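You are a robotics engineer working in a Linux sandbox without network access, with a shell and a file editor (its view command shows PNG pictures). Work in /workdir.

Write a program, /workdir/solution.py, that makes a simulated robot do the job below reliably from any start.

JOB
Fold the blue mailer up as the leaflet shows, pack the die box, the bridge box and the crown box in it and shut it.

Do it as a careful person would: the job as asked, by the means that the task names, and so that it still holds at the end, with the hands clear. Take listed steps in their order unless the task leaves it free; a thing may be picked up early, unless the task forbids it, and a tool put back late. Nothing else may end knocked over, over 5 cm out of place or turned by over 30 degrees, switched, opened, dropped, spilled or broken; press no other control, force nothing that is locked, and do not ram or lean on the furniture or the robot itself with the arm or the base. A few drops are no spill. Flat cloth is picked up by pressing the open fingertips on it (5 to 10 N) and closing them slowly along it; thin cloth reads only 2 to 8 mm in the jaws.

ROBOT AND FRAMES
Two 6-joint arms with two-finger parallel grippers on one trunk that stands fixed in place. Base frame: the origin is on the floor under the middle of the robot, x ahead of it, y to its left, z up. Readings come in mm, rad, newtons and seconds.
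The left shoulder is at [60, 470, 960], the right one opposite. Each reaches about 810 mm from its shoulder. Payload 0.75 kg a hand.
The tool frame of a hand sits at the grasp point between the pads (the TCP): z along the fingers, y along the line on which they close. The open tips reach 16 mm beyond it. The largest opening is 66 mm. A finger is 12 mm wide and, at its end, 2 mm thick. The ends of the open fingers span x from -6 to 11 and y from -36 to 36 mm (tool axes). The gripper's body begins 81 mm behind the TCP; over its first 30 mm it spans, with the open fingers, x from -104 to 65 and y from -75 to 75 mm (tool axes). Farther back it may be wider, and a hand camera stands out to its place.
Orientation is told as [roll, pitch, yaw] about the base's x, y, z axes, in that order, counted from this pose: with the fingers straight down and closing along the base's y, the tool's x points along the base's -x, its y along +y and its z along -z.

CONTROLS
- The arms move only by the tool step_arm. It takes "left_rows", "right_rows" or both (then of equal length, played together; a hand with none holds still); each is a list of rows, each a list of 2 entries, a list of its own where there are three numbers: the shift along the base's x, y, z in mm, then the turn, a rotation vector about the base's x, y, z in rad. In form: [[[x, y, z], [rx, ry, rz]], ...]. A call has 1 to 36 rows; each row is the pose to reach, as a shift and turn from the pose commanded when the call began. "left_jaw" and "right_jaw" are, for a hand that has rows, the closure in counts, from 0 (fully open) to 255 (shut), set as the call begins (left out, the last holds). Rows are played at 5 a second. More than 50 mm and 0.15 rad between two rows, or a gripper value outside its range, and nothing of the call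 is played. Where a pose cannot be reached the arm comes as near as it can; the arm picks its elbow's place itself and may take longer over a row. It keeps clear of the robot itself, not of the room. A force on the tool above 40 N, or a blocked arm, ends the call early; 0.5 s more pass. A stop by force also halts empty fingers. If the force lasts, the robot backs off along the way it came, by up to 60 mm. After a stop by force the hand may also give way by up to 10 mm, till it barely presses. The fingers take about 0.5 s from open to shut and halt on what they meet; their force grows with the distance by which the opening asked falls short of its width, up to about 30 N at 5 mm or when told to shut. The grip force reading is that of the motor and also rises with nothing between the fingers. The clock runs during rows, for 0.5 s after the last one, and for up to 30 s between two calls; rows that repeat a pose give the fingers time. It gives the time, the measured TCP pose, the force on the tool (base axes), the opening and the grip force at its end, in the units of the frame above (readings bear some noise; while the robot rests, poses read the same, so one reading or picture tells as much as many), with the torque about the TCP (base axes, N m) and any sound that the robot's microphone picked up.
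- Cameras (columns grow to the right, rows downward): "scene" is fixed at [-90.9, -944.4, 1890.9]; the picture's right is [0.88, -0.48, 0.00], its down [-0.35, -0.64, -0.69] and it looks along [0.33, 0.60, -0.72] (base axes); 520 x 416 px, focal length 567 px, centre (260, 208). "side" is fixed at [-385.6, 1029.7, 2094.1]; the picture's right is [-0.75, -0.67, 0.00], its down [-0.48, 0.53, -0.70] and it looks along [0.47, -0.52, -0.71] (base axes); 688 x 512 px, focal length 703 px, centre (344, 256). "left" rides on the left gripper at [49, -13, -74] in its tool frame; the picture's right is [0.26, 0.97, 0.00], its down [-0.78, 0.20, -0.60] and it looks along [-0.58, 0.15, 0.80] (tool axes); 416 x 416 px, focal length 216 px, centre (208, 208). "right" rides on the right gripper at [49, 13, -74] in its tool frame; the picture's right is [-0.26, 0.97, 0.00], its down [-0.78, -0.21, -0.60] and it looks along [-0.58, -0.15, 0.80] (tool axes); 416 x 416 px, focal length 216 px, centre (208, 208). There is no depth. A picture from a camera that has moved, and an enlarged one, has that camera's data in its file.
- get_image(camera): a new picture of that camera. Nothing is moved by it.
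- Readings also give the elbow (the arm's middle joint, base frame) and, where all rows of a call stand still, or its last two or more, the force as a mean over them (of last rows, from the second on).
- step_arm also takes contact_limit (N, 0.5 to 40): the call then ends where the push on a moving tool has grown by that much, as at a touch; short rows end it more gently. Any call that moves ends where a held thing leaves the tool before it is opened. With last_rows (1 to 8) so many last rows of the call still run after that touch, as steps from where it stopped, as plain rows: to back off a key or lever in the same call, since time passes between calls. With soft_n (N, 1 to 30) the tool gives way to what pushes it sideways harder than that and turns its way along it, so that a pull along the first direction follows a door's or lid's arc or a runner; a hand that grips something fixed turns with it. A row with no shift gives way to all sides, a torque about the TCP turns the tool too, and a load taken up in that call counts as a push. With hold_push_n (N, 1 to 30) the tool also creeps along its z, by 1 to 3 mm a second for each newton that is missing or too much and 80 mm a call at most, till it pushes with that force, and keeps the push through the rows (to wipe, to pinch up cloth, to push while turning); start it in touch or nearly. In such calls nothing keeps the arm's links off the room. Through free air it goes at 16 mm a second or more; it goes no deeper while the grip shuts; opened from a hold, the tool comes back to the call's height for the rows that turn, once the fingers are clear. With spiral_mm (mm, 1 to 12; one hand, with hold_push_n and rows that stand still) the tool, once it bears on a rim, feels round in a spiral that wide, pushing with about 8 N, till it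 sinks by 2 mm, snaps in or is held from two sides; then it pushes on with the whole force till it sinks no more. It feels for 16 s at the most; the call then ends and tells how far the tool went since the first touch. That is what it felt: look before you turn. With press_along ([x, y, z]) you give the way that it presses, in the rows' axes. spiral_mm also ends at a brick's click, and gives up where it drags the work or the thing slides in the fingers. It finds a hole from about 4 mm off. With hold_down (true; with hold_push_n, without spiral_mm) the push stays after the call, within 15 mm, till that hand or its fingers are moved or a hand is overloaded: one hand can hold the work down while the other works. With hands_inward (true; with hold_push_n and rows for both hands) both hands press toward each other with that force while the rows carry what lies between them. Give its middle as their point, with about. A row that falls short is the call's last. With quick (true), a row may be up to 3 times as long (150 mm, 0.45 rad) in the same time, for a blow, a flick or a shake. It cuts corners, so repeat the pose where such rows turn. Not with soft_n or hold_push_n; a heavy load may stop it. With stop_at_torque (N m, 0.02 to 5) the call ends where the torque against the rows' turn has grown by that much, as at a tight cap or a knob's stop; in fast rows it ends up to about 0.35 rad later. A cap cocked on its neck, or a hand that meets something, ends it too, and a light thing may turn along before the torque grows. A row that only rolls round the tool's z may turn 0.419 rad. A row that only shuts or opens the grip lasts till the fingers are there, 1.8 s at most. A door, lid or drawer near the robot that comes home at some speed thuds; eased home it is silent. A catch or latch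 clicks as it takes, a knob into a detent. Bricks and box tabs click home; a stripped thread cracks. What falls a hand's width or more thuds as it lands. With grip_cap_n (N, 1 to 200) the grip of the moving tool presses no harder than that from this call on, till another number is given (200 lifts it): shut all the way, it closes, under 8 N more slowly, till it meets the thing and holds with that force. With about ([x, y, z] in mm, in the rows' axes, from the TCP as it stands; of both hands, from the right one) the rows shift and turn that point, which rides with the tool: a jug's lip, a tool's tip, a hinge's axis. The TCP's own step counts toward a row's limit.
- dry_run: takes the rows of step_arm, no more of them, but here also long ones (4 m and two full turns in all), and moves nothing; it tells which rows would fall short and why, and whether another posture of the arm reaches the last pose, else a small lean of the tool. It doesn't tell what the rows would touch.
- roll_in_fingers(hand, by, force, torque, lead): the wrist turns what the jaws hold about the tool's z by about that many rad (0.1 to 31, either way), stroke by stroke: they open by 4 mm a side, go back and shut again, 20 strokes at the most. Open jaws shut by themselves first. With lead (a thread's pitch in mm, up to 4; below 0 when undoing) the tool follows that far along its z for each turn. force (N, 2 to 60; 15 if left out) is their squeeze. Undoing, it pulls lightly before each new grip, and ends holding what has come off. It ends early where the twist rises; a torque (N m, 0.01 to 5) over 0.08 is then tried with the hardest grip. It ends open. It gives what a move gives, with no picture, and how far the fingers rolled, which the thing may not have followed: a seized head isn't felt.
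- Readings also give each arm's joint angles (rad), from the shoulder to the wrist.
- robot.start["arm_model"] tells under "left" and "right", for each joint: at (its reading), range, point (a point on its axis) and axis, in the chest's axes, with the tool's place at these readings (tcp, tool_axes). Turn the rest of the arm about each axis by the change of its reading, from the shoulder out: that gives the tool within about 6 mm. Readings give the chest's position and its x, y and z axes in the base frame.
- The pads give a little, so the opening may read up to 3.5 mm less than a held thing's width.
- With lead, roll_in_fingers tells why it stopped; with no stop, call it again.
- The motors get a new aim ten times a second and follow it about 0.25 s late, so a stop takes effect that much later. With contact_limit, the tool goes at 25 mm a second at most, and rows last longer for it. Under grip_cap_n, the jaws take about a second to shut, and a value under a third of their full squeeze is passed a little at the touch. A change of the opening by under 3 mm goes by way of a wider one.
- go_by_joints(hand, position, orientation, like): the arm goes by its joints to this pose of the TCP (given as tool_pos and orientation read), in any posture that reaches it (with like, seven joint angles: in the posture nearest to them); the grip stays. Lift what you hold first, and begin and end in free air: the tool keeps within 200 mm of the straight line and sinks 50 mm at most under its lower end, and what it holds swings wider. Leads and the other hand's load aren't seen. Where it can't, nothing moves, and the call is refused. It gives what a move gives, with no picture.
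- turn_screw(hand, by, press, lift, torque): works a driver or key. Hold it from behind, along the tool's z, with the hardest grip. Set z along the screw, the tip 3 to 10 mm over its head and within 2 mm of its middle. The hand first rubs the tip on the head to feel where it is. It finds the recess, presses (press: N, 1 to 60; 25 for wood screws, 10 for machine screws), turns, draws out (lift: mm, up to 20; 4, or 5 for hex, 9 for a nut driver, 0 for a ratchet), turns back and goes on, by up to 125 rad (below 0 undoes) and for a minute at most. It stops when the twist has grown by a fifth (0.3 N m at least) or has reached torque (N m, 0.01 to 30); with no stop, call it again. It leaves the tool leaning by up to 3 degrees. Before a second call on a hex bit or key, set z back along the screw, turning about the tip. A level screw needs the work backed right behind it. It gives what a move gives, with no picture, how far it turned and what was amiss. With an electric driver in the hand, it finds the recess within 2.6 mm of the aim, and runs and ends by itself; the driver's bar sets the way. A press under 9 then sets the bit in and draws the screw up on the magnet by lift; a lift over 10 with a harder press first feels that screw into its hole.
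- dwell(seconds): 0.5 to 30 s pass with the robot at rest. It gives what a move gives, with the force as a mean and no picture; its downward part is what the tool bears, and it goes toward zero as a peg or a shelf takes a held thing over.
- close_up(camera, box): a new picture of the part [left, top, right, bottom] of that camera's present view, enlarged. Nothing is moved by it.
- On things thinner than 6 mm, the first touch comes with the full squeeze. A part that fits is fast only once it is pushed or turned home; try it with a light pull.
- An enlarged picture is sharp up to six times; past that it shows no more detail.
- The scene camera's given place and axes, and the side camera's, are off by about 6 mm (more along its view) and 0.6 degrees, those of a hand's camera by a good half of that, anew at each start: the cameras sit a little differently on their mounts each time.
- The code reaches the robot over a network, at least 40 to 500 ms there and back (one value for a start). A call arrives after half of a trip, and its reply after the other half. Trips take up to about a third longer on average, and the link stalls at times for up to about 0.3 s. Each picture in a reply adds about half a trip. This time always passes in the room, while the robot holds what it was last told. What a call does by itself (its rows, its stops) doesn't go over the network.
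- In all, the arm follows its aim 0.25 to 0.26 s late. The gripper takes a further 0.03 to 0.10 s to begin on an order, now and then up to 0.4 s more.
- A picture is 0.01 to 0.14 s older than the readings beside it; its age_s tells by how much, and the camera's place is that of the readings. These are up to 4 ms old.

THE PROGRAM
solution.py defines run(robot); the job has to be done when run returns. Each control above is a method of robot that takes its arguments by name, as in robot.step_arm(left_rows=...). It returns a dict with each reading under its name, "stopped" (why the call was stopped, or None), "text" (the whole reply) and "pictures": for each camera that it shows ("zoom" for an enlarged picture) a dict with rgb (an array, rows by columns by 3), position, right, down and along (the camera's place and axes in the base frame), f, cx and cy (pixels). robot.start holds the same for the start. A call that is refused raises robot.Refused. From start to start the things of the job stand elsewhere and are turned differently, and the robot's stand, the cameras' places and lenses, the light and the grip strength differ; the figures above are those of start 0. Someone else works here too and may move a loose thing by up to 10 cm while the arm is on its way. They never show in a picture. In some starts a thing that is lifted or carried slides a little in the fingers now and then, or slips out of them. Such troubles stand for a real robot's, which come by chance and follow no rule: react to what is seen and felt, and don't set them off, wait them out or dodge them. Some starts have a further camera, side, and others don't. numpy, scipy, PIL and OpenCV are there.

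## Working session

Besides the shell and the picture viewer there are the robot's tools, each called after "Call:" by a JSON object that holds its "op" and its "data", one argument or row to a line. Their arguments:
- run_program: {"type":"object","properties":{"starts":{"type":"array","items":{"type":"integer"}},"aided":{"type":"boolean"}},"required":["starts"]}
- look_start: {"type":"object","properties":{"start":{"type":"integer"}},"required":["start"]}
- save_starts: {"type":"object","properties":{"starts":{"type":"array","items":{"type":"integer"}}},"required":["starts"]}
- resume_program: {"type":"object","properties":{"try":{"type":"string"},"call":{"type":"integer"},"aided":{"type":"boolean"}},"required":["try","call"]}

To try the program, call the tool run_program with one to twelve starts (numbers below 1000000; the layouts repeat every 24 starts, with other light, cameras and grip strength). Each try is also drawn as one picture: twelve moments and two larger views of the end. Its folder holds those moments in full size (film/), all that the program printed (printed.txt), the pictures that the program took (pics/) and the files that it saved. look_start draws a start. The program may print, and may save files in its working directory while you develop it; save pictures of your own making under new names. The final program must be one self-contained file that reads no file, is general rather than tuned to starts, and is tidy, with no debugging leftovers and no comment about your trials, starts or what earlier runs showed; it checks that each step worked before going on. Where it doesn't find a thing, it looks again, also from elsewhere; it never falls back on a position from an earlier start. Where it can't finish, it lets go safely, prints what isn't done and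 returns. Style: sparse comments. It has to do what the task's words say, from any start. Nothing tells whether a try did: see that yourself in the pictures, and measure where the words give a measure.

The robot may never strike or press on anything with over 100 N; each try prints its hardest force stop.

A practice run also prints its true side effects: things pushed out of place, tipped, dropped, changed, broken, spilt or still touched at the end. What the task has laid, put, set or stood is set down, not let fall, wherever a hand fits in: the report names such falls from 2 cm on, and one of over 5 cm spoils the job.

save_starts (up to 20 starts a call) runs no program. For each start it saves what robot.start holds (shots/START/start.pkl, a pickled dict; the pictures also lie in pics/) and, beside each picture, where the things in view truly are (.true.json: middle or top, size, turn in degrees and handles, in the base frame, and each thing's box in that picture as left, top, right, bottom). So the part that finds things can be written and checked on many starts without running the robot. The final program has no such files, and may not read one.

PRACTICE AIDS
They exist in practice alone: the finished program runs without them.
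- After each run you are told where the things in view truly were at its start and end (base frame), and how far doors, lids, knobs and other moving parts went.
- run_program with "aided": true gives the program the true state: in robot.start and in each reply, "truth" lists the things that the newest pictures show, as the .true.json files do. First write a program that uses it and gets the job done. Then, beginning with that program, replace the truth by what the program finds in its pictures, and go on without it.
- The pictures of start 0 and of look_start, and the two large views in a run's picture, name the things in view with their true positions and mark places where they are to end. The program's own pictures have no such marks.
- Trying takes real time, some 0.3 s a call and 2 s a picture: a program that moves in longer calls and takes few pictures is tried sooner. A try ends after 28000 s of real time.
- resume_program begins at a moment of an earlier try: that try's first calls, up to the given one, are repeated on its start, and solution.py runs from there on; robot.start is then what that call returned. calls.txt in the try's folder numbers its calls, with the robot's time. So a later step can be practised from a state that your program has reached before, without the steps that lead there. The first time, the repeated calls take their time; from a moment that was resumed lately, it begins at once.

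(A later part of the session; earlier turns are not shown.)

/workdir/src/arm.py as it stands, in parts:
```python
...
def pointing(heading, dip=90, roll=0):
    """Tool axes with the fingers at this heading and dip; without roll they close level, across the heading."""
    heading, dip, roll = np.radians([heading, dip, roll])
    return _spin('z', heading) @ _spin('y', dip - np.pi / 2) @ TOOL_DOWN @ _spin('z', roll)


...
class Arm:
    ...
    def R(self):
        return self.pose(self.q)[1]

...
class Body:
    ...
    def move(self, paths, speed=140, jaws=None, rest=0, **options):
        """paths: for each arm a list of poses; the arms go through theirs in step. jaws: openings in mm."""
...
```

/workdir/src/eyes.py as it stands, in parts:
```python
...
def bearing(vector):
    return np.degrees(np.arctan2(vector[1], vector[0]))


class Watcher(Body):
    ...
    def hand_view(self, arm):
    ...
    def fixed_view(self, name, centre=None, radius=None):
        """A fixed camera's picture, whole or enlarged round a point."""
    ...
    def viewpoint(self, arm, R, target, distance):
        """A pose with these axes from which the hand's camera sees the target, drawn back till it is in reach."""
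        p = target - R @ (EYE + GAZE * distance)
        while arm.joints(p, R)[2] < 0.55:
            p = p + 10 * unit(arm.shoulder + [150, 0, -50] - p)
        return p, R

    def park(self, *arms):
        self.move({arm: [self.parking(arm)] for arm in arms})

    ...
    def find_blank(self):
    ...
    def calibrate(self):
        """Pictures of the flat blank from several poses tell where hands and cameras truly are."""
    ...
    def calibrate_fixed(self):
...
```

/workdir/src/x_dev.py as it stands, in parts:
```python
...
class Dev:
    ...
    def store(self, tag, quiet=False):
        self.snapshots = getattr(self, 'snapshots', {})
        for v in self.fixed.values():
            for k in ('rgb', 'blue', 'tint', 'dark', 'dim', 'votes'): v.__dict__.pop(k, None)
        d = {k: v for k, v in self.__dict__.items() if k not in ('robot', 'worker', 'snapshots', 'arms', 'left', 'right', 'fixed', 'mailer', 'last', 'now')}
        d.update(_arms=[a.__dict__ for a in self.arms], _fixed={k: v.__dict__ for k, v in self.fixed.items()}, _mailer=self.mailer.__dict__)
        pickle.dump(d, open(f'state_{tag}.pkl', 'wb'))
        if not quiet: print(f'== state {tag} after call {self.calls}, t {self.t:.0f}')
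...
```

```bash
cd /workdir; sed -n 1,62p src/vision.py; sed -n '/^def locate/,/^def agreement/p' src/vision.py; cat mk.py
cat > src/e46.py <<'E'
class X(Dev, Job): pass
def run(robot):
    b = X(robot); L, R = b.arms; T0 = {t['name']: t for t in robot.start['truth']}
    b.find_blank(); b.calibrate(); b.park(*b.arms); b.calibrate_fixed(); b.store('cal')
    out = []
    def save(tag, v):
        T0.update(b.now); out.append((tag, {j: x for j, x in v.__dict__.items() if j not in ('blue', 'tint', 'dark', 'dim', 'votes')}))
    for name in b.trusted: save(name, b.fixed_view(name, np.array([490, -110, 750.]), 260))
    for tag, h in ('over', 45), ('over2', 75):
        b.move({R: [b.viewpoint(R, pointing(h, 82), np.array([480, -130, 750.]), 330)]}, rest=1); save(tag, b.hand_view(R))
    for k in ('die', 'bridge', 'crown'):
        t = T0[k + ' box']; c = np.array(t['centre']); h = bearing(c - R.shoulder)
        Q = pointing(h, 70); b.move({R: [(c - 70 * Q[:, 2], Q)]}, rest=1); save(k, b.hand_view(R))
    pickle.dump((out, T0, b.mailer.__dict__), open('boxes.pkl', 'wb'))
E
python mk.py e46
```

```text
# ---------------------------------------------------------------- seeing the mailer
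class View:
    """A picture, its camera's pose, and how unsure that pose is (6 x 6: shift, turn)."""

    def __init__(self, picture):
        self.rgb = np.asarray(picture['rgb'])
        self.f, self.cx, self.cy = picture['f'], picture['cx'], picture['cy']
        self.p = np.array(picture['position'], float)
        axes = np.column_stack([picture['right'], picture['down'], picture['along']])
        self.R = Rotation.from_matrix(axes).as_matrix()
        self.cov = np.diag([6.0] * 3 + [0.01] * 3) ** 2
        self.height, self.width = self.rgb.shape[:2]
        r, g, b = cv2.GaussianBlur(self.rgb.astype(np.float32), (0, 0), 0.7).transpose(2, 0, 1)
        plain = (b < 1.1 * r) & (b > 0.6 * r) & (g > 45)
        ratio = np.median(b[plain] / r[plain]) if plain.sum() > 500 else 0.85
        self.blue = b - ratio * r
        self.tint = self.blue / (b + 8) * np.clip((b - 1.02 * g) / (0.12 * b + 1), 0, 1)
        self.dim = g < 0.75 * np.percentile(g, 85)
        self.cover([])

    def cover(self, balls):
        """Marks what the arms may hide; they are given as groups of balls: centres and radius."""
        mask = np.zeros(self.tint.shape, np.uint8)
        for centres, radius in balls:
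            px, c = self.project(centres)
            for centre, depth in zip(px[c[:, 2] > 15], c[c[:, 2] > 15, 2]):
                cv2.circle(mask, centre.astype(int).tolist(), int(radius * self.f / depth), 1, -1)
        self.dark = (mask & (self.tint < 0.2) & self.dim).astype(np.float32)
        self.votes = np.where(self.tint > 0.25, 1, self.dark - 1)[::2, ::2]

    def project(self, X):
        c = (X - self.p) @ self.R
        depth = np.maximum(c[..., 2], 1e-3)
        return np.stack([self.cx + self.f * c[..., 0] / depth, self.cy + self.f * c[..., 1] / depth], -1), c

    def ray(self, x, y):
        x, y = np.asarray(x, float), np.asarray(y, float)
        return np.stack([(x - self.cx) / self.f, (y - self.cy) / self.f, np.ones_like(x)], -1) @ self.R.T

    def on_plane(self, x, y, z):
        d = self.ray(x, y)
        return self.p + d * ((z - self.p[2]) / d[..., 2])[..., None]

    def within(self, px, border=2):
        return ((px[..., 0] > border) & (px[..., 0] < self.width - border)
                & (px[..., 1] > border) & (px[..., 1] < self.height - border))

    def sample(self, image, px):
        px = (px - 0.5).astype(np.float32)
        shape = px.shape[:-1]
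        px = px.reshape(shape[0], -1, 2)
        out = cv2.remap(image, px, None, cv2.INTER_LINEAR, borderMode=cv2.BORDER_REPLICATE)
        return out.reshape(shape + image.shape[2:])


def cast(frames, eye, X, own):
    """For sight lines to the points X: is another panel in front of them, is one behind."""
    Rs, ps = frames
    front = np.zeros(len(X), bool)
    behind = np.zeros(len(X), bool)
def locate(mailer, views, yaws, scale=4.0):
    """Searches the whole table for the mailer's silhouette; gives the best match and how well it matches."""
    xs, ys = np.arange(-100, 1000, scale), np.arange(-600, 900, scale)
    grid = np.stack(np.broadcast_arrays(xs[:, None], ys, TABLE + CARD), -1)
    maps = []
    for view in views:
        px, c = view.project(grid)
        seen = view.within(px) & (c[..., 2] > 30)
        px = np.clip(px, -5, 2000)
        blue, hidden = view.sample(view.tint, px) > 0.25, view.sample(view.dark, px) > 0.5
        maps.append((seen * np.where(blue, 1, np.where(hidden, -0.1, -1))).astype(np.float32))
    half, best = int(330 / scale), (-1, mailer)
    for yaw in yaws:
        trial = mailer.copy()
        trial.R = turn([0, 0, yaw])
        Rs, ps = trial.frames()
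        score, area = 0, 0
        for view, seen in zip(views, maps):
            shape = np.zeros((2 * half + 1, 2 * half + 1), np.uint8)
            for R, p, outline in zip(Rs, ps, OUTLINE):
                d = p + outline @ R[:, :2].T - view.p
                flat = view.p + d * ((TABLE + CARD - view.p[2]) / np.minimum(d[:, 2:], -20)) - trial.p
                cv2.fillConvexPoly(shape, np.round(flat[:, 1::-1] / scale + half).astype(np.int32), 1)
            rim = cv2.dilate(shape, np.ones((9, 9), np.uint8)) - shape
            score = score + cv2.filter2D(seen, -1, shape.astype(np.float32), borderType=cv2.BORDER_CONSTANT)
            score = score - cv2.filter2D(np.maximum(seen, 0), -1, rim.astype(np.float32), borderType=cv2.BORDER_CONSTANT)
            area += int(shape.sum())
        i, j = np.unravel_index(score.argmax(), score.shape)
        if score[i, j] / area > best[0]:
            trial.p = np.array([xs[i], ys[j], TABLE + CARD / 2])
            best = score[i, j] / area, trial
    return best[1], best[0]




def share_found(views):
    return sum(view.found.sum() for view in views) / (sum(view.expected.sum() for view in views) + 30)
import sys,base64,zlib,os
# mk.py exp [state.pkl] : builds solution.py for an experiment
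parts=[p for p in ['head','model','vision','arm','calib','eyes','boxes','job'] if os.path.exists(f'src/{p}.py')]
s=''.join(open(f'src/{p}.py').read().rstrip('\n')+'\n\n\n' for p in parts+['x_dev',sys.argv[1]])
if len(sys.argv)>2: s+='BLOB = %r\n'%base64.b64encode(zlib.compress(open(sys.argv[2],'rb').read())).decode()
else: s+='BLOB = None\n'
open('solution.py','w').write(s); compile(s,'s','exec')
```

Call:
{"op": "run_program", "data": {
  "starts": [0,3,6,9,15,19,21,14],
  "aided": true
}}

```text
start 0: the program ran to its end; ended at 48 s after 36 calls; force stops 0; side effects: none; picture: runs/105_start0/film.png
truly, at the start (base frame, mm): blue mailer middle [394.0, 269.0, 741.0], turned -79.0 degrees; die box middle [529.0, -16.0, 755.0], turned -60.0 degrees; blue mailer inside top [398.0, 269.0, 743.0], turned -79.0 degrees; bridge box middle [452.0, -51.0, 754.0], turned -66.0 degrees; crown box middle [379.0, -84.0, 754.0], turned -72.0 degrees; blue mailer left outer wall middle [371.0, 387.0, 741.0], turned to -0.0 degrees (shut 90.0, open 0.0); blue mailer left back ear middle [459.0, 393.0, 741.0], turned to 0.0 degrees (shut 90.0, open 0.0); blue mailer back wall middle [482.0, 286.0, 741.0], turned to -0.0 degrees (shut 90.0, open 0.0); blue mailer left wall top middle [364.0, 423.0, 741.0], turned to 0.0 degrees (shut 90.0, open 0.0); blue mailer left front ear middle [287.0, 360.0, 741.0], turned to -0.0 degrees (shut 90.0, open 0.0); blue mailer front wall middle [307.0, 252.0, 741.0], turned to 0.0 degrees (shut 90.0, open 0.0); blue mailer left inner wall middle [357.0, 457.0, 741.0], turned to 0.0 degrees (shut 90.0, open 0.0); blue mailer left lid wing middle [548.0, 401.0, 741.0], turned to 0.0 degrees (shut 90.0, open 0.0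); blue mailer lid middle [567.0, 302.0, 741.0], turned to -0.0 degrees (shut 90.0, open 0.0); blue mailer right outer wall middle [417.0, 150.0, 741.0], turned to -0.0 degrees (shut 90.0, open 0.0); blue mailer right back ear middle [501.0, 177.0, 741.0], turned to 0.0 degrees (shut 90.0, open 0.0)
truly, at the end (base frame, mm): blue mailer middle [394.0, 269.0, 741.0], turned -79.0 degrees; die box middle [529.0, -16.0, 755.0], turned -60.0 degrees; blue mailer inside top [398.0, 269.0, 743.0], turned -79.0 degrees; bridge box middle [452.0, -51.0, 754.0], turned -66.0 degrees; crown box middle [379.0, -84.0, 754.0], turned -72.0 degrees; dispatch board middle [456.0, -49.0, 742.0], turned -66.0 degrees; blue mailer left inner wall middle [357.0, 457.0, 741.0], turned to 0.0 degrees (shut 90.0, open 0.0); blue mailer right inner wall middle [431.0, 80.0, 741.0], turned to 0.0 degrees (shut 90.0, open 0.0); blue mailer left wall top middle [364.0, 423.0, 741.0], turned to 0.0 degrees (shut 90.0, open 0.0); blue mailer right wall top middle [424.0, 115.0, 741.0], turned to 0.0 degrees (shut 90.0, open 0.0); blue mailer left outer wall middle [371.0, 387.0, 741.0], turned to -0.0 degrees (shut 90.0, open 0.0); blue mailer right front ear middle [329.0, 144.0, 741.0], turned to -0.0 degrees (shut 90.0, open 0.0); blue mailer left back ear middle [459.0, 393.0, 741.0], turned to 0.0 degrees (shut 90.0, open 0.0); blue mailer right outer wall middle [417.0, 150.0, 741.0], turned to -0.0 degrees (shut 90.0, open 0.0); blue mailer left front ear middle [287.0, 360.0, 741.0], turned to -0.0 degrees (shut 90.0, open 0.0); folded teal shirt middle [528.0, 743.0, 769.0], turned -89.0 degrees
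truly, parts that move: blue mailer left outer wall turns from 90 (shut) to 0 (open) degrees: -0 at the start, -0 to -0 on the way, -0 at the end; blue mailer left back ear turns from 90 (shut) to 0 (open) degrees: 0 at the start, 0 to 0 on the way, 0 at the end; blue mailer back wall turns from 90 (shut) to 0 (open) degrees: -0 at the start, -0 to -0 on the way, -0 at the end; blue mailer left wall top turns from 90 (shut) to 0 (open) degrees: 0 at the start, 0 to 0 on the way, 0 at the end; blue mailer left front ear turns from 90 (shut) to 0 (open) degrees: -0 at the start, -0 to -0 on the way, -0 at the end; blue mailer front wall turns from 90 (shut) to 0 (open) degrees: 0 at the start, 0 to 0 on the way, 0 at the end; blue mailer left inner wall turns from 90 (shut) to 0 (open) degrees: 0 at the start, 0 to 0 on the way, 0 at the end; blue mailer left lid wing turns from 90 (shut) to 0 (open) degrees: 0 at the start, 0 to 0 on the way, 0 at the end
calibration misfit [0.8 0.5 1.1 0.9 0.5 1.1 0.7 0.8 0.8 0.5]
== state cal after call 24, t 35

start 3: the program ran to its end; ended at 43 s after 36 calls; force stops 0; side effects: none; picture: runs/105_start3/film.png
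truly, at the start (base frame, mm): blue mailer middle [399.0, 325.0, 741.0], turned -66.0 degrees; die box middle [606.0, -81.0, 755.0], turned -102.0 degrees; blue mailer inside top [403.0, 327.0, 743.0], turned -66.0 degrees; bridge box middle [525.0, -55.0, 754.0], turned -108.0 degrees; crown box middle [449.0, -31.0, 754.0], turned -114.0 degrees; blue mailer front wall middle [318.0, 290.0, 741.0], turned to 0.0 degrees (shut 90.0, open 0.0); blue mailer right outer wall middle [448.0, 214.0, 741.0], turned to -0.0 degrees (shut 90.0, open 0.0); blue mailer right front ear middle [363.0, 189.0, 741.0], turned to -0.0 degrees (shut 90.0, open 0.0); blue mailer back wall middle [481.0, 361.0, 741.0], turned to -0.0 degrees (shut 90.0, open 0.0); blue mailer right wall top middle [462.0, 182.0, 741.0], turned to 0.0 degrees (shut 90.0, open 0.0); blue mailer right back ear middle [523.0, 260.0, 741.0], turned to 0.0 degrees (shut 90.0, open 0.0); blue mailer left outer wall middle [351.0, 436.0, 741.0], turned to -0.0 degrees (shut 90.0, open 0.0); blue mailer left front ear middle [275.0, 391.0, 741.0], turned to -0.0 degrees (shut 90.0, open 0.0); blue mailer right inner wall middle [476.0, 149.0, 741.0], turned to 0.0 degrees (shut 90.0, open 0.0); blue mailer left back ear middle [435.0, 461.0, 741.0], turned to 0.0 degrees (shut 90.0, open 0.0); blue mailer left wall top middle [336.0, 469.0, 741.0], turned to 0.0 degrees (shut 90.0, open 0.0)
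truly, at the end (base frame, mm): blue mailer middle [399.0, 325.0, 741.0], turned -66.0 degrees; die box middle [606.0, -81.0, 755.0], turned -102.0 degrees; blue mailer inside top [403.0, 327.0, 743.0], turned -66.0 degrees; bridge box middle [525.0, -55.0, 754.0], turned -108.0 degrees; crown box middle [449.0, -31.0, 754.0], turned -114.0 degrees; dispatch board middle [530.0, -57.0, 742.0], turned -108.0 degrees; blue mailer left inner wall middle [322.0, 501.0, 741.0], turned to 0.0 degrees (shut 90.0, open 0.0); blue mailer left wall top middle [336.0, 469.0, 741.0], turned to 0.0 degrees (shut 90.0, open 0.0); blue mailer right inner wall middle [476.0, 149.0, 741.0], turned to 0.0 degrees (shut 90.0, open 0.0); blue mailer left outer wall middle [351.0, 436.0, 741.0], turned to -0.0 degrees (shut 90.0, open 0.0); blue mailer left back ear middle [435.0, 461.0, 741.0], turned to 0.0 degrees (shut 90.0, open 0.0); blue mailer right wall top middle [462.0, 182.0, 741.0], turned to 0.0 degrees (shut 90.0, open 0.0); blue mailer right front ear middle [363.0, 189.0, 741.0], turned to -0.0 degrees (shut 90.0, open 0.0); blue mailer left front ear middle [275.0, 391.0, 741.0], turned to -0.0 degrees (shut 90.0, open 0.0); blue mailer left lid wing middle [520.0, 489.0, 741.0], turned to 0.0 degrees (shut 90.0, open 0.0); blue mailer right outer wall middle [448.0, 214.0, 741.0], turned to -0.0 degrees (shut 90.0, open 0.0)
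truly, parts that move: blue mailer front wall turns from 90 (shut) to 0 (open) degrees: 0 at the start, 0 to 0 on the way, 0 at the end; blue mailer right outer wall turns from 90 (shut) to 0 (open) degrees: -0 at the start, -0 to -0 on the way, -0 at the end; blue mailer right front ear turns from 90 (shut) to 0 (open) degrees: -0 at the start, -0 to -0 on the way, -0 at the end; blue mailer back wall turns from 90 (shut) to 0 (open) degrees: -0 at the start, -0 to -0 on the way, -0 at the end; blue mailer right wall top turns from 90 (shut) to 0 (open) degrees: 0 at the start, 0 to 0 on the way, 0 at the end; blue mailer right back ear turns from 90 (shut) to 0 (open) degrees: 0 at the start, 0 to 0 on the way, 0 at the end; blue mailer left outer wall turns from 90 (shut) to 0 (open) degrees: -0 at the start, -0 to -0 on the way, -0 at the end; blue mailer left front ear turns from 90 (shut) to 0 (open) degrees: -0 at the start, -0 to -0 on the way, -0 at the end
calibration misfit [0.6 0.7 1.2 0.6 0.4 0.3 0.9 0.5 1.  0.4]
== state cal after call 24, t 33

start 6: the program ran to its end; ended at 55 s after 36 calls; force stops 0; side effects: none; picture: runs/105_start6/film.png
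truly, at the start (base frame, mm): blue mailer middle [414.0, 211.0, 741.0], turned -67.0 degrees; die box middle [568.0, -33.0, 755.0], turned 41.0 degrees; blue mailer inside top [418.0, 213.0, 743.0], turned -67.0 degrees; bridge box middle [616.0, -103.0, 754.0], turned 34.0 degrees; crown box middle [661.0, -169.0, 754.0], turned 28.0 degrees; blue mailer front wall middle [332.0, 177.0, 741.0], turned to 0.0 degrees (shut 90.0, open 0.0); blue mailer left front ear middle [291.0, 279.0, 741.0], turned to -0.0 degrees (shut 90.0, open 0.0); blue mailer left outer wall middle [367.0, 323.0, 741.0], turned to -0.0 degrees (shut 90.0, open 0.0); blue mailer right front ear middle [376.0, 76.0, 741.0], turned to -0.0 degrees (shut 90.0, open 0.0); blue mailer back wall middle [496.0, 246.0, 741.0], turned to -0.0 degrees (shut 90.0, open 0.0); blue mailer left wall top middle [353.0, 356.0, 741.0], turned to 0.0 degrees (shut 90.0, open 0.0); blue mailer right outer wall middle [461.0, 100.0, 741.0], turned to -0.0 degrees (shut 90.0, open 0.0); blue mailer left back ear middle [452.0, 347.0, 741.0], turned to 0.0 degrees (shut 90.0, open 0.0); blue mailer left inner wall middle [340.0, 388.0, 741.0], turned to 0.0 degrees (shut 90.0, open 0.0); blue mailer right wall top middle [475.0, 67.0, 741.0], turned to 0.0 degrees (shut 90.0, open 0.0); blue mailer right back ear middle [538.0, 144.0, 741.0], turned to 0.0 degrees (shut 90.0, open 0.0)
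truly, at the end (base frame, mm): blue mailer middle [414.0, 211.0, 741.0], turned -67.0 degrees; die box middle [568.0, -33.0, 755.0], turned 41.0 degrees; blue mailer inside top [418.0, 213.0, 743.0], turned -67.0 degrees; bridge box middle [616.0, -103.0, 754.0], turned 34.0 degrees; crown box middle [661.0, -169.0, 754.0], turned 28.0 degrees; dispatch board middle [613.0, -99.0, 742.0], turned 35.0 degrees; blue mailer left inner wall middle [340.0, 388.0, 741.0], turned to 0.0 degrees (shut 90.0, open 0.0); folded teal shirt middle [528.0, 643.0, 769.0], turned -89.0 degrees; blue mailer right inner wall middle [489.0, 34.0, 741.0], turned to 0.0 degrees (shut 90.0, open 0.0); blue mailer left wall top middle [353.0, 356.0, 741.0], turned to 0.0 degrees (shut 90.0, open 0.0); folded teal shirt middle [535.0, 646.0, 749.0], turned -91.0 degrees; blue mailer left outer wall middle [367.0, 323.0, 741.0], turned to -0.0 degrees (shut 90.0, open 0.0); blue mailer left back ear middle [452.0, 347.0, 741.0], turned to 0.0 degrees (shut 90.0, open 0.0); blue mailer right wall top middle [475.0, 67.0, 741.0], turned to 0.0 degrees (shut 90.0, open 0.0); blue mailer left lid wing middle [538.0, 373.0, 741.0], turned to 0.0 degrees (shut 90.0, open 0.0); blue mailer left front ear middle [291.0, 279.0, 741.0], turned to -0.0 degrees (shut 90.0, open 0.0)
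truly, parts that move: blue mailer front wall turns from 90 (shut) to 0 (open) degrees: 0 at the start, 0 to 0 on the way, 0 at the end; blue mailer left front ear turns from 90 (shut) to 0 (open) degrees: -0 at the start, -0 to -0 on the way, -0 at the end; blue mailer left outer wall turns from 90 (shut) to 0 (open) degrees: -0 at the start, -0 to -0 on the way, -0 at the end; blue mailer right front ear turns from 90 (shut) to 0 (open) degrees: -0 at the start, -0 to -0 on the way, -0 at the end; blue mailer back wall turns from 90 (shut) to 0 (open) degrees: -0 at the start, -0 to -0 on the way, -0 at the end; blue mailer left wall top turns from 90 (shut) to 0 (open) degrees: 0 at the start, 0 to 0 on the way, 0 at the end; blue mailer right outer wall turns from 90 (shut) to 0 (open) degrees: -0 at the start, -0 to -0 on the way, -0 at the end; blue mailer left back ear turns from 90 (shut) to 0 (open) degrees: 0 at the start, 0 to 0 on the way, 0 at the end
calibration misfit [0.4 0.4 1.  0.5 0.6 0.2 0.4 0.7 0.8 0.5]
== state cal after call 24, t 40

start 9: the program ran to its end; ended at 51 s after 36 calls; force stops 0; side effects: none; picture: runs/105_start9/film.png
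truly, at the start (base frame, mm): blue mailer middle [364.0, 79.0, 741.0], turned -64.0 degrees; die box middle [528.0, -155.0, 755.0], turned -58.0 degrees; blue mailer inside top [367.0, 81.0, 743.0], turned -64.0 degrees; bridge box middle [452.0, -193.0, 754.0], turned -64.0 degrees; crown box middle [380.0, -228.0, 754.0], turned -70.0 degrees; blue mailer front wall middle [284.0, 41.0, 741.0], turned to 0.0 degrees (shut 90.0, open 0.0); blue mailer left outer wall middle [311.0, 188.0, 741.0], turned to -0.0 degrees (shut 90.0, open 0.0); blue mailer back wall middle [444.0, 118.0, 741.0], turned to -0.0 degrees (shut 90.0, open 0.0); blue mailer left front ear middle [237.0, 140.0, 741.0], turned to -0.0 degrees (shut 90.0, open 0.0); blue mailer left back ear middle [394.0, 217.0, 741.0], turned to 0.0 degrees (shut 90.0, open 0.0); blue mailer left wall top middle [295.0, 220.0, 741.0], turned to 0.0 degrees (shut 90.0, open 0.0); blue mailer right outer wall middle [417.0, -29.0, 741.0], turned to -0.0 degrees (shut 90.0, open 0.0); blue mailer right front ear middle [333.0, -58.0, 741.0], turned to -0.0 degrees (shut 90.0, open 0.0); blue mailer right back ear middle [491.0, 19.0, 741.0], turned to 0.0 degrees (shut 90.0, open 0.0); blue mailer left inner wall middle [280.0, 252.0, 741.0], turned to 0.0 degrees (shut 90.0, open 0.0); blue mailer right wall top middle [432.0, -62.0, 741.0], turned to 0.0 degrees (shut 90.0, open 0.0)
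truly, at the end (base frame, mm): blue mailer middle [364.0, 79.0, 741.0], turned -64.0 degrees; die box middle [528.0, -155.0, 755.0], turned -58.0 degrees; blue mailer inside top [367.0, 81.0, 743.0], turned -64.0 degrees; bridge box middle [452.0, -193.0, 754.0], turned -64.0 degrees; crown box middle [380.0, -228.0, 754.0], turned -70.0 degrees; dispatch board middle [456.0, -190.0, 742.0], turned -64.0 degrees; blue mailer right inner wall middle [448.0, -93.0, 741.0], turned to 0.0 degrees (shut 90.0, open 0.0); folded teal shirt middle [479.0, 543.0, 769.0], turned -89.0 degrees; blue mailer right front ear middle [333.0, -58.0, 741.0], turned to -0.0 degrees (shut 90.0, open 0.0); blue mailer right wall top middle [432.0, -62.0, 741.0], turned to 0.0 degrees (shut 90.0, open 0.0); folded teal shirt middle [486.0, 546.0, 749.0], turned -91.0 degrees; blue mailer right outer wall middle [417.0, -29.0, 741.0], turned to -0.0 degrees (shut 90.0, open 0.0); blue mailer right back ear middle [491.0, 19.0, 741.0], turned to 0.0 degrees (shut 90.0, open 0.0); blue mailer front wall middle [284.0, 41.0, 741.0], turned to 0.0 degrees (shut 90.0, open 0.0); blue mailer left inner wall middle [280.0, 252.0, 741.0], turned to 0.0 degrees (shut 90.0, open 0.0); blue mailer left lid wing middle [478.0, 248.0, 741.0], turned to 0.0 degrees (shut 90.0, open 0.0)
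truly, parts that move: blue mailer front wall turns from 90 (shut) to 0 (open) degrees: 0 at the start, 0 to 0 on the way, 0 at the end; blue mailer left outer wall turns from 90 (shut) to 0 (open) degrees: -0 at the start, -0 to -0 on the way, -0 at the end; blue mailer back wall turns from 90 (shut) to 0 (open) degrees: -0 at the start, -0 to -0 on the way, -0 at the end; blue mailer left front ear turns from 90 (shut) to 0 (open) degrees: -0 at the start, -0 to -0 on the way, -0 at the end; blue mailer left back ear turns from 90 (shut) to 0 (open) degrees: 0 at the start, 0 to 0 on the way, 0 at the end; blue mailer left wall top turns from 90 (shut) to 0 (open) degrees: 0 at the start, 0 to 0 on the way, 0 at the end; blue mailer right outer wall turns from 90 (shut) to 0 (open) degrees: -0 at the start, -0 to -0 on the way, -0 at the end; blue mailer right front ear turns from 90 (shut) to 0 (open) degrees: -0 at the start, -0 to -0 on the way, -0 at the end
calibration misfit [0.4 0.4 0.6 0.4 0.8 0.4 0.6 0.4 0.7 0.2]
== state cal after call 24, t 37

start 15: the program ran to its end; ended at 47 s after 36 calls; force stops 0; side effects: none; picture: runs/105_start15/film.png
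truly, at the start (base frame, mm): blue mailer middle [378.0, 190.0, 741.0], turned -88.0 degrees; die box middle [286.0, -123.0, 755.0], turned 85.0 degrees; blue mailer inside top [382.0, 191.0, 743.0], turned -88.0 degrees; bridge box middle [370.0, -139.0, 754.0], turned 79.0 degrees; crown box middle [448.0, -154.0, 754.0], turned 73.0 degrees; dispatch board middle [365.0, -138.0, 742.0], turned 79.0 degrees; blue mailer right inner wall middle [385.0, -2.0, 741.0], turned to 0.0 degrees (shut 90.0, open 0.0); blue mailer right wall top middle [383.0, 34.0, 741.0], turned to 0.0 degrees (shut 90.0, open 0.0); blue mailer front wall middle [290.0, 188.0, 741.0], turned to 0.0 degrees (shut 90.0, open 0.0); blue mailer left outer wall middle [375.0, 311.0, 741.0], turned to -0.0 degrees (shut 90.0, open 0.0); blue mailer right outer wall middle [382.0, 70.0, 741.0], turned to -0.0 degrees (shut 90.0, open 0.0); blue mailer left front ear middle [287.0, 298.0, 741.0], turned to -0.0 degrees (shut 90.0, open 0.0); blue mailer right front ear middle [294.0, 78.0, 741.0], turned to -0.0 degrees (shut 90.0, open 0.0); blue mailer back wall middle [468.0, 193.0, 741.0], turned to -0.0 degrees (shut 90.0, open 0.0); blue mailer left wall top middle [373.0, 347.0, 741.0], turned to 0.0 degrees (shut 90.0, open 0.0); blue mailer left back ear middle [463.0, 303.0, 741.0], turned to 0.0 degrees (shut 90.0, open 0.0)
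truly, at the end (base frame, mm): blue mailer middle [378.0, 190.0, 741.0], turned -88.0 degrees; die box middle [286.0, -123.0, 755.0], turned 85.0 degrees; blue mailer inside top [382.0, 191.0, 743.0], turned -88.0 degrees; bridge box middle [370.0, -139.0, 754.0], turned 79.0 degrees; crown box middle [448.0, -154.0, 754.0], turned 73.0 degrees; dispatch board middle [365.0, -138.0, 742.0], turned 79.0 degrees; blue mailer right inner wall middle [385.0, -2.0, 741.0], turned to 0.0 degrees (shut 90.0, open 0.0); blue mailer right wall top middle [383.0, 34.0, 741.0], turned to 0.0 degrees (shut 90.0, open 0.0); folded teal shirt middle [479.0, 693.0, 769.0], turned -89.0 degrees; blue mailer left inner wall middle [372.0, 383.0, 741.0], turned to 0.0 degrees (shut 90.0, open 0.0); blue mailer right outer wall middle [382.0, 70.0, 741.0], turned to -0.0 degrees (shut 90.0, open 0.0); folded teal shirt middle [486.0, 696.0, 749.0], turned -91.0 degrees; blue mailer right back ear middle [470.0, 83.0, 741.0], turned to 0.0 degrees (shut 90.0, open 0.0); blue mailer left wall top middle [373.0, 347.0, 741.0], turned to 0.0 degrees (shut 90.0, open 0.0); blue mailer right front ear middle [294.0, 78.0, 741.0], turned to -0.0 degrees (shut 90.0, open 0.0); blue mailer left outer wall middle [375.0, 311.0, 741.0], turned to -0.0 degrees (shut 90.0, open 0.0)
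truly, parts that move: blue mailer right inner wall turns from 90 (shut) to 0 (open) degrees: 0 at the start, 0 to 0 on the way, 0 at the end; blue mailer right wall top turns from 90 (shut) to 0 (open) degrees: 0 at the start, 0 to 0 on the way, 0 at the end; blue mailer front wall turns from 90 (shut) to 0 (open) degrees: 0 at the start, 0 to 0 on the way, 0 at the end; blue mailer left outer wall turns from 90 (shut) to 0 (open) degrees: -0 at the start, -0 to -0 on the way, -0 at the end; blue mailer right outer wall turns from 90 (shut) to 0 (open) degrees: -0 at the start, -0 to -0 on the way, -0 at the end; blue mailer left front ear turns from 90 (shut) to 0 (open) degrees: -0 at the start, -0 to -0 on the way, -0 at the end; blue mailer right front ear turns from 90 (shut) to 0 (open) degrees: -0 at the start, -0 to -0 on the way, -0 at the end; blue mailer back wall turns from 90 (shut) to 0 (open) degrees: -0 at the start, -0 to -0 on the way, -0 at the end
calibration misfit [0.7 0.4 1.1 0.9 0.3 0.4 0.6 0.6 0.9 0.2]
== state cal after call 24, t 35

start 19: the program ran to its end; ended at 55 s after 36 calls; force stops 0; side effects: none; picture: runs/105_start19/film.png
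truly, at the start (base frame, mm): blue mailer middle [337.0, 310.0, 741.0], turned -66.0 degrees; die box middle [512.0, -88.0, 755.0], turned -116.0 degrees; blue mailer inside top [340.0, 311.0, 743.0], turned -66.0 degrees; bridge box middle [440.0, -42.0, 754.0], turned -123.0 degrees; crown box middle [373.0, 1.0, 754.0], turned -129.0 degrees; blue mailer back wall middle [418.0, 346.0, 741.0], turned to -0.0 degrees (shut 90.0, open 0.0); dispatch board middle [444.0, -45.0, 742.0], turned -122.0 degrees; blue mailer right front ear middle [302.0, 173.0, 741.0], turned to -0.0 degrees (shut 90.0, open 0.0); blue mailer left back ear middle [371.0, 446.0, 741.0], turned to 0.0 degrees (shut 90.0, open 0.0); blue mailer left outer wall middle [287.0, 420.0, 741.0], turned to -0.0 degrees (shut 90.0, open 0.0); blue mailer right inner wall middle [416.0, 135.0, 741.0], turned to 0.0 degrees (shut 90.0, open 0.0); blue mailer left wall top middle [272.0, 453.0, 741.0], turned to 0.0 degrees (shut 90.0, open 0.0); blue mailer right wall top middle [401.0, 167.0, 741.0], turned to 0.0 degrees (shut 90.0, open 0.0); blue mailer front wall middle [256.0, 273.0, 741.0], turned to 0.0 degrees (shut 90.0, open 0.0); blue mailer lid middle [498.0, 382.0, 741.0], turned to -0.0 degrees (shut 90.0, open 0.0); blue mailer left front ear middle [212.0, 374.0, 741.0], turned to -0.0 degrees (shut 90.0, open 0.0)
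truly, at the end (base frame, mm): blue mailer middle [337.0, 310.0, 741.0], turned -66.0 degrees; die box middle [512.0, -88.0, 755.0], turned -116.0 degrees; blue mailer inside top [340.0, 311.0, 743.0], turned -66.0 degrees; bridge box middle [440.0, -42.0, 754.0], turned -123.0 degrees; crown box middle [373.0, 1.0, 754.0], turned -129.0 degrees; dispatch board middle [444.0, -45.0, 742.0], turned -122.0 degrees; blue mailer right inner wall middle [416.0, 135.0, 741.0], turned to 0.0 degrees (shut 90.0, open 0.0); blue mailer right wall top middle [401.0, 167.0, 741.0], turned to 0.0 degrees (shut 90.0, open 0.0); blue mailer right front ear middle [302.0, 173.0, 741.0], turned to -0.0 degrees (shut 90.0, open 0.0); blue mailer left back ear middle [371.0, 446.0, 741.0], turned to 0.0 degrees (shut 90.0, open 0.0); blue mailer left inner wall middle [258.0, 485.0, 741.0], turned to 0.0 degrees (shut 90.0, open 0.0); blue mailer left wall top middle [272.0, 453.0, 741.0], turned to 0.0 degrees (shut 90.0, open 0.0); blue mailer left lid wing middle [456.0, 474.0, 741.0], turned to 0.0 degrees (shut 90.0, open 0.0); blue mailer right outer wall middle [387.0, 199.0, 741.0], turned to -0.0 degrees (shut 90.0, open 0.0); blue mailer left outer wall middle [287.0, 420.0, 741.0], turned to -0.0 degrees (shut 90.0, open 0.0); folded teal shirt middle [479.0, 743.0, 769.0], turned -89.0 degrees
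truly, parts that move: blue mailer back wall turns from 90 (shut) to 0 (open) degrees: -0 at the start, -0 to -0 on the way, -0 at the end; blue mailer right front ear turns from 90 (shut) to 0 (open) degrees: -0 at the start, -0 to -0 on the way, -0 at the end; blue mailer left back ear turns from 90 (shut) to 0 (open) degrees: 0 at the start, 0 to 0 on the way, 0 at the end; blue mailer left outer wall turns from 90 (shut) to 0 (open) degrees: -0 at the start, -0 to -0 on the way, -0 at the end; blue mailer right inner wall turns from 90 (shut) to 0 (open) degrees: 0 at the start, 0 to 0 on the way, 0 at the end; blue mailer left wall top turns from 90 (shut) to 0 (open) degrees: 0 at the start, 0 to 0 on the way, 0 at the end; blue mailer right wall top turns from 90 (shut) to 0 (open) degrees: 0 at the start, 0 to 0 on the way, 0 at the end; blue mailer front wall turns from 90 (shut) to 0 (open) degrees: 0 at the start, 0 to 0 on the way, 0 at the end
calibration misfit [0.4 0.4 0.6 0.6 0.5 0.5 0.5 0.4 0.8 0.6]
== state cal after call 24, t 40

start 21: the program crashed; ended at 53 s after 34 calls; force stops 0; side effects: none; picture: runs/105_start21/film.png
truly, at the start (base frame, mm): blue mailer middle [340.0, 311.0, 741.0], turned -115.0 degrees; die box middle [536.0, -99.0, 755.0], turned -171.0 degrees; blue mailer inside top [343.0, 309.0, 743.0], turned -115.0 degrees; bridge box middle [532.0, -14.0, 754.0], turned -178.0 degrees; crown box middle [528.0, 66.0, 754.0], turned 176.0 degrees; blue mailer front wall middle [260.0, 349.0, 741.0], turned to 0.0 degrees (shut 90.0, open 0.0); blue mailer back wall middle [420.0, 273.0, 741.0], turned to -0.0 degrees (shut 90.0, open 0.0); blue mailer left outer wall middle [391.0, 420.0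, 741.0], turned to -0.0 degrees (shut 90.0, open 0.0); blue mailer left front ear middle [308.0, 448.0, 741.0], turned to -0.0 degrees (shut 90.0, open 0.0); blue mailer left back ear middle [466.0, 373.0, 741.0], turned to 0.0 degrees (shut 90.0, open 0.0); blue mailer right outer wall middle [288.0, 202.0, 741.0], turned to -0.0 degrees (shut 90.0, open 0.0); blue mailer left wall top middle [407.0, 453.0, 741.0], turned to 0.0 degrees (shut 90.0, open 0.0); blue mailer right front ear middle [213.0, 249.0, 741.0], turned to -0.0 degrees (shut 90.0, open 0.0); blue mailer right back ear middle [372.0, 174.0, 741.0], turned to 0.0 degrees (shut 90.0, open 0.0); blue mailer right wall top middle [272.0, 169.0, 741.0], turned to 0.0 degrees (shut 90.0, open 0.0); blue mailer left inner wall middle [422.0, 485.0, 741.0], turned to 0.0 degrees (shut 90.0, open 0.0)
truly, at the end (base frame, mm): blue mailer middle [340.0, 311.0, 741.0], turned -115.0 degrees; die box middle [536.0, -99.0, 755.0], turned -171.0 degrees; blue mailer inside top [343.0, 309.0, 743.0], turned -115.0 degrees; bridge box middle [532.0, -14.0, 754.0], turned -178.0 degrees; crown box middle [528.0, 66.0, 754.0], turned 176.0 degrees; dispatch board middle [532.0, -19.0, 742.0], turned -177.0 degrees; blue mailer right lid wing middle [456.0, 144.0, 741.0], turned to 0.0 degrees (shut 90.0, open 0.0); blue mailer left inner wall middle [422.0, 485.0, 741.0], turned to 0.0 degrees (shut 90.0, open 0.0); blue mailer left wall top middle [407.0, 453.0, 741.0], turned to 0.0 degrees (shut 90.0, open 0.0); blue mailer left front ear middle [308.0, 448.0, 741.0], turned to -0.0 degrees (shut 90.0, open 0.0); blue mailer left outer wall middle [391.0, 420.0, 741.0], turned to -0.0 degrees (shut 90.0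, open 0.0); blue mailer tuck flap middle [575.0, 200.0, 741.0], turned to -0.0 degrees (shut 90.0, open 0.0); blue mailer right back ear middle [372.0, 174.0, 741.0], turned to 0.0 degrees (shut 90.0, open 0.0); folded teal shirt middle [479.0, 743.0, 769.0], turned -89.0 degrees; blue mailer lid middle [499.0, 235.0, 741.0], turned to -0.0 degrees (shut 90.0, open 0.0); blue mailer left back ear middle [466.0, 373.0, 741.0], turned to 0.0 degrees (shut 90.0, open 0.0)
truly, parts that move: blue mailer front wall turns from 90 (shut) to 0 (open) degrees: 0 at the start, 0 to 0 on the way, 0 at the end; blue mailer back wall turns from 90 (shut) to 0 (open) degrees: -0 at the start, -0 to -0 on the way, -0 at the end; blue mailer left outer wall turns from 90 (shut) to 0 (open) degrees: -0 at the start, -0 to -0 on the way, -0 at the end; blue mailer left front ear turns from 90 (shut) to 0 (open) degrees: -0 at the start, -0 to -0 on the way, -0 at the end; blue mailer left back ear turns from 90 (shut) to 0 (open) degrees: 0 at the start, 0 to 0 on the way, 0 at the end; blue mailer right outer wall turns from 90 (shut) to 0 (open) degrees: -0 at the start, -0 to -0 on the way, -0 at the end; blue mailer left wall top turns from 90 (shut) to 0 (open) degrees: 0 at the start, 0 to 0 on the way, 0 at the end; blue mailer right front ear turns from 90 (shut) to 0 (open) degrees: -0 at the start, -0 to -0 on the way, -0 at the end
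calibration misfit [0.6 0.6 1.4 0.4 0.6 0.4 0.6 0.6 0.6 0.3]
== state cal after call 24, t 40
Traceback (most recent call last):
  File "solution.py", line 1784, in run
    Q = pointing(h, 70); b.move({R: [(c - 70 * Q[:, 2], Q)]}, rest=1); save(k, b.hand_view(R))
                         ~~~~~~^^^^^^^^^^^^^^^^^^^^^^^^^^^^^^^^^^^^^^
  File "solution.py", line 670, in move
    raise Trouble(f'the {arm.name} arm cannot reach {np.round(p)}')
<run_path>.Trouble: the right arm cannot reach [512.  48. 820.]

start 14: the program ran to its end; ended at 44 s after 36 calls; force stops 0; side effects: none; picture: runs/105_start14/film.png
truly, at the start (base frame, mm): blue mailer middle [378.0, 189.0, 741.0], turned -99.0 degrees; die box middle [393.0, -116.0, 755.0], turned 88.0 degrees; blue mailer inside top [382.0, 188.0, 743.0], turned -99.0 degrees; bridge box middle [478.0, -128.0, 754.0], turned 81.0 degrees; crown box middle [557.0, -139.0, 754.0], turned 75.0 degrees; blue mailer right inner wall middle [347.0, -1.0, 741.0], turned to 0.0 degrees (shut 90.0, open 0.0); dispatch board middle [473.0, -127.0, 742.0], turned 82.0 degrees; blue mailer right wall top middle [353.0, 34.0, 741.0], turned to 0.0 degrees (shut 90.0, open 0.0); blue mailer front wall middle [290.0, 203.0, 741.0], turned to -0.0 degrees (shut 90.0, open 0.0); blue mailer right front ear middle [274.0, 94.0, 741.0], turned to -0.0 degrees (shut 90.0, open 0.0); blue mailer right outer wall middle [358.0, 69.0, 741.0], turned to -0.0 degrees (shut 90.0, open 0.0); blue mailer right back ear middle [447.0, 66.0, 741.0], turned to 0.0 degrees (shut 90.0, open 0.0); blue mailer back wall middle [466.0, 174.0, 741.0], turned to -0.0 degrees (shut 90.0, open 0.0); blue mailer left front ear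 middle [309.0, 311.0, 741.0], turned to -0.0 degrees (shut 90.0, open 0.0); blue mailer left outer wall middle [397.0, 308.0, 741.0], turned to -0.0 degrees (shut 90.0, open 0.0); blue mailer left back ear middle [482.0, 283.0, 741.0], turned to 0.0 degrees (shut 90.0, open 0.0)
truly, at the end (base frame, mm): blue mailer middle [378.0, 189.0, 741.0], turned -99.0 degrees; die box middle [393.0, -116.0, 755.0], turned 88.0 degrees; blue mailer inside top [382.0, 188.0, 743.0], turned -99.0 degrees; bridge box middle [478.0, -128.0, 754.0], turned 81.0 degrees; crown box middle [557.0, -139.0, 754.0], turned 75.0 degrees; dispatch board middle [473.0, -127.0, 742.0], turned 82.0 degrees; blue mailer right lid wing middle [536.0, 61.0, 741.0], turned to 0.0 degrees (shut 90.0, open 0.0); blue mailer right back ear middle [447.0, 66.0, 741.0], turned to 0.0 degrees (shut 90.0, open 0.0); folded teal shirt middle [529.0, 643.0, 769.0], turned -89.0 degrees; blue mailer right inner wall middle [347.0, -1.0, 741.0], turned to 0.0 degrees (shut 90.0, open 0.0); blue mailer left inner wall middle [408.0, 378.0, 741.0], turned to 0.0 degrees (shut 90.0, open 0.0); folded teal shirt middle [536.0, 646.0, 749.0], turned -91.0 degrees; blue mailer right wall top middle [353.0, 34.0, 741.0], turned to 0.0 degrees (shut 90.0, open 0.0); blue mailer left wall top middle [403.0, 343.0, 741.0], turned to 0.0 degrees (shut 90.0, open 0.0); blue mailer right outer wall middle [358.0, 69.0, 741.0], turned to -0.0 degrees (shut 90.0, open 0.0); blue mailer left front ear middle [309.0, 311.0, 741.0], turned to -0.0 degrees (shut 90.0, open 0.0)
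truly, parts that move: blue mailer right inner wall turns from 90 (shut) to 0 (open) degrees: 0 at the start, 0 to 0 on the way, 0 at the end; blue mailer right wall top turns from 90 (shut) to 0 (open) degrees: 0 at the start, 0 to 0 on the way, 0 at the end; blue mailer front wall turns from 90 (shut) to 0 (open) degrees: -0 at the start, -0 to -0 on the way, -0 at the end; blue mailer right front ear turns from 90 (shut) to 0 (open) degrees: -0 at the start, -0 to -0 on the way, -0 at the end; blue mailer right outer wall turns from 90 (shut) to 0 (open) degrees: -0 at the start, -0 to -0 on the way, -0 at the end; blue mailer right back ear turns from 90 (shut) to 0 (open) degrees: 0 at the start, 0 to 0 on the way, 0 at the end; blue mailer back wall turns from 90 (shut) to 0 (open) degrees: -0 at the start, -0 to -0 on the way, -0 at the end; blue mailer left front ear turns from 90 (shut) to 0 (open) degrees: -0 at the start, -0 to -0 on the way, -0 at the end
calibration misfit [0.6 1.1 1.3 0.6 0.4 0.5 0.9 0.5 0.8 0.7]
== state cal after call 24, t 34
```

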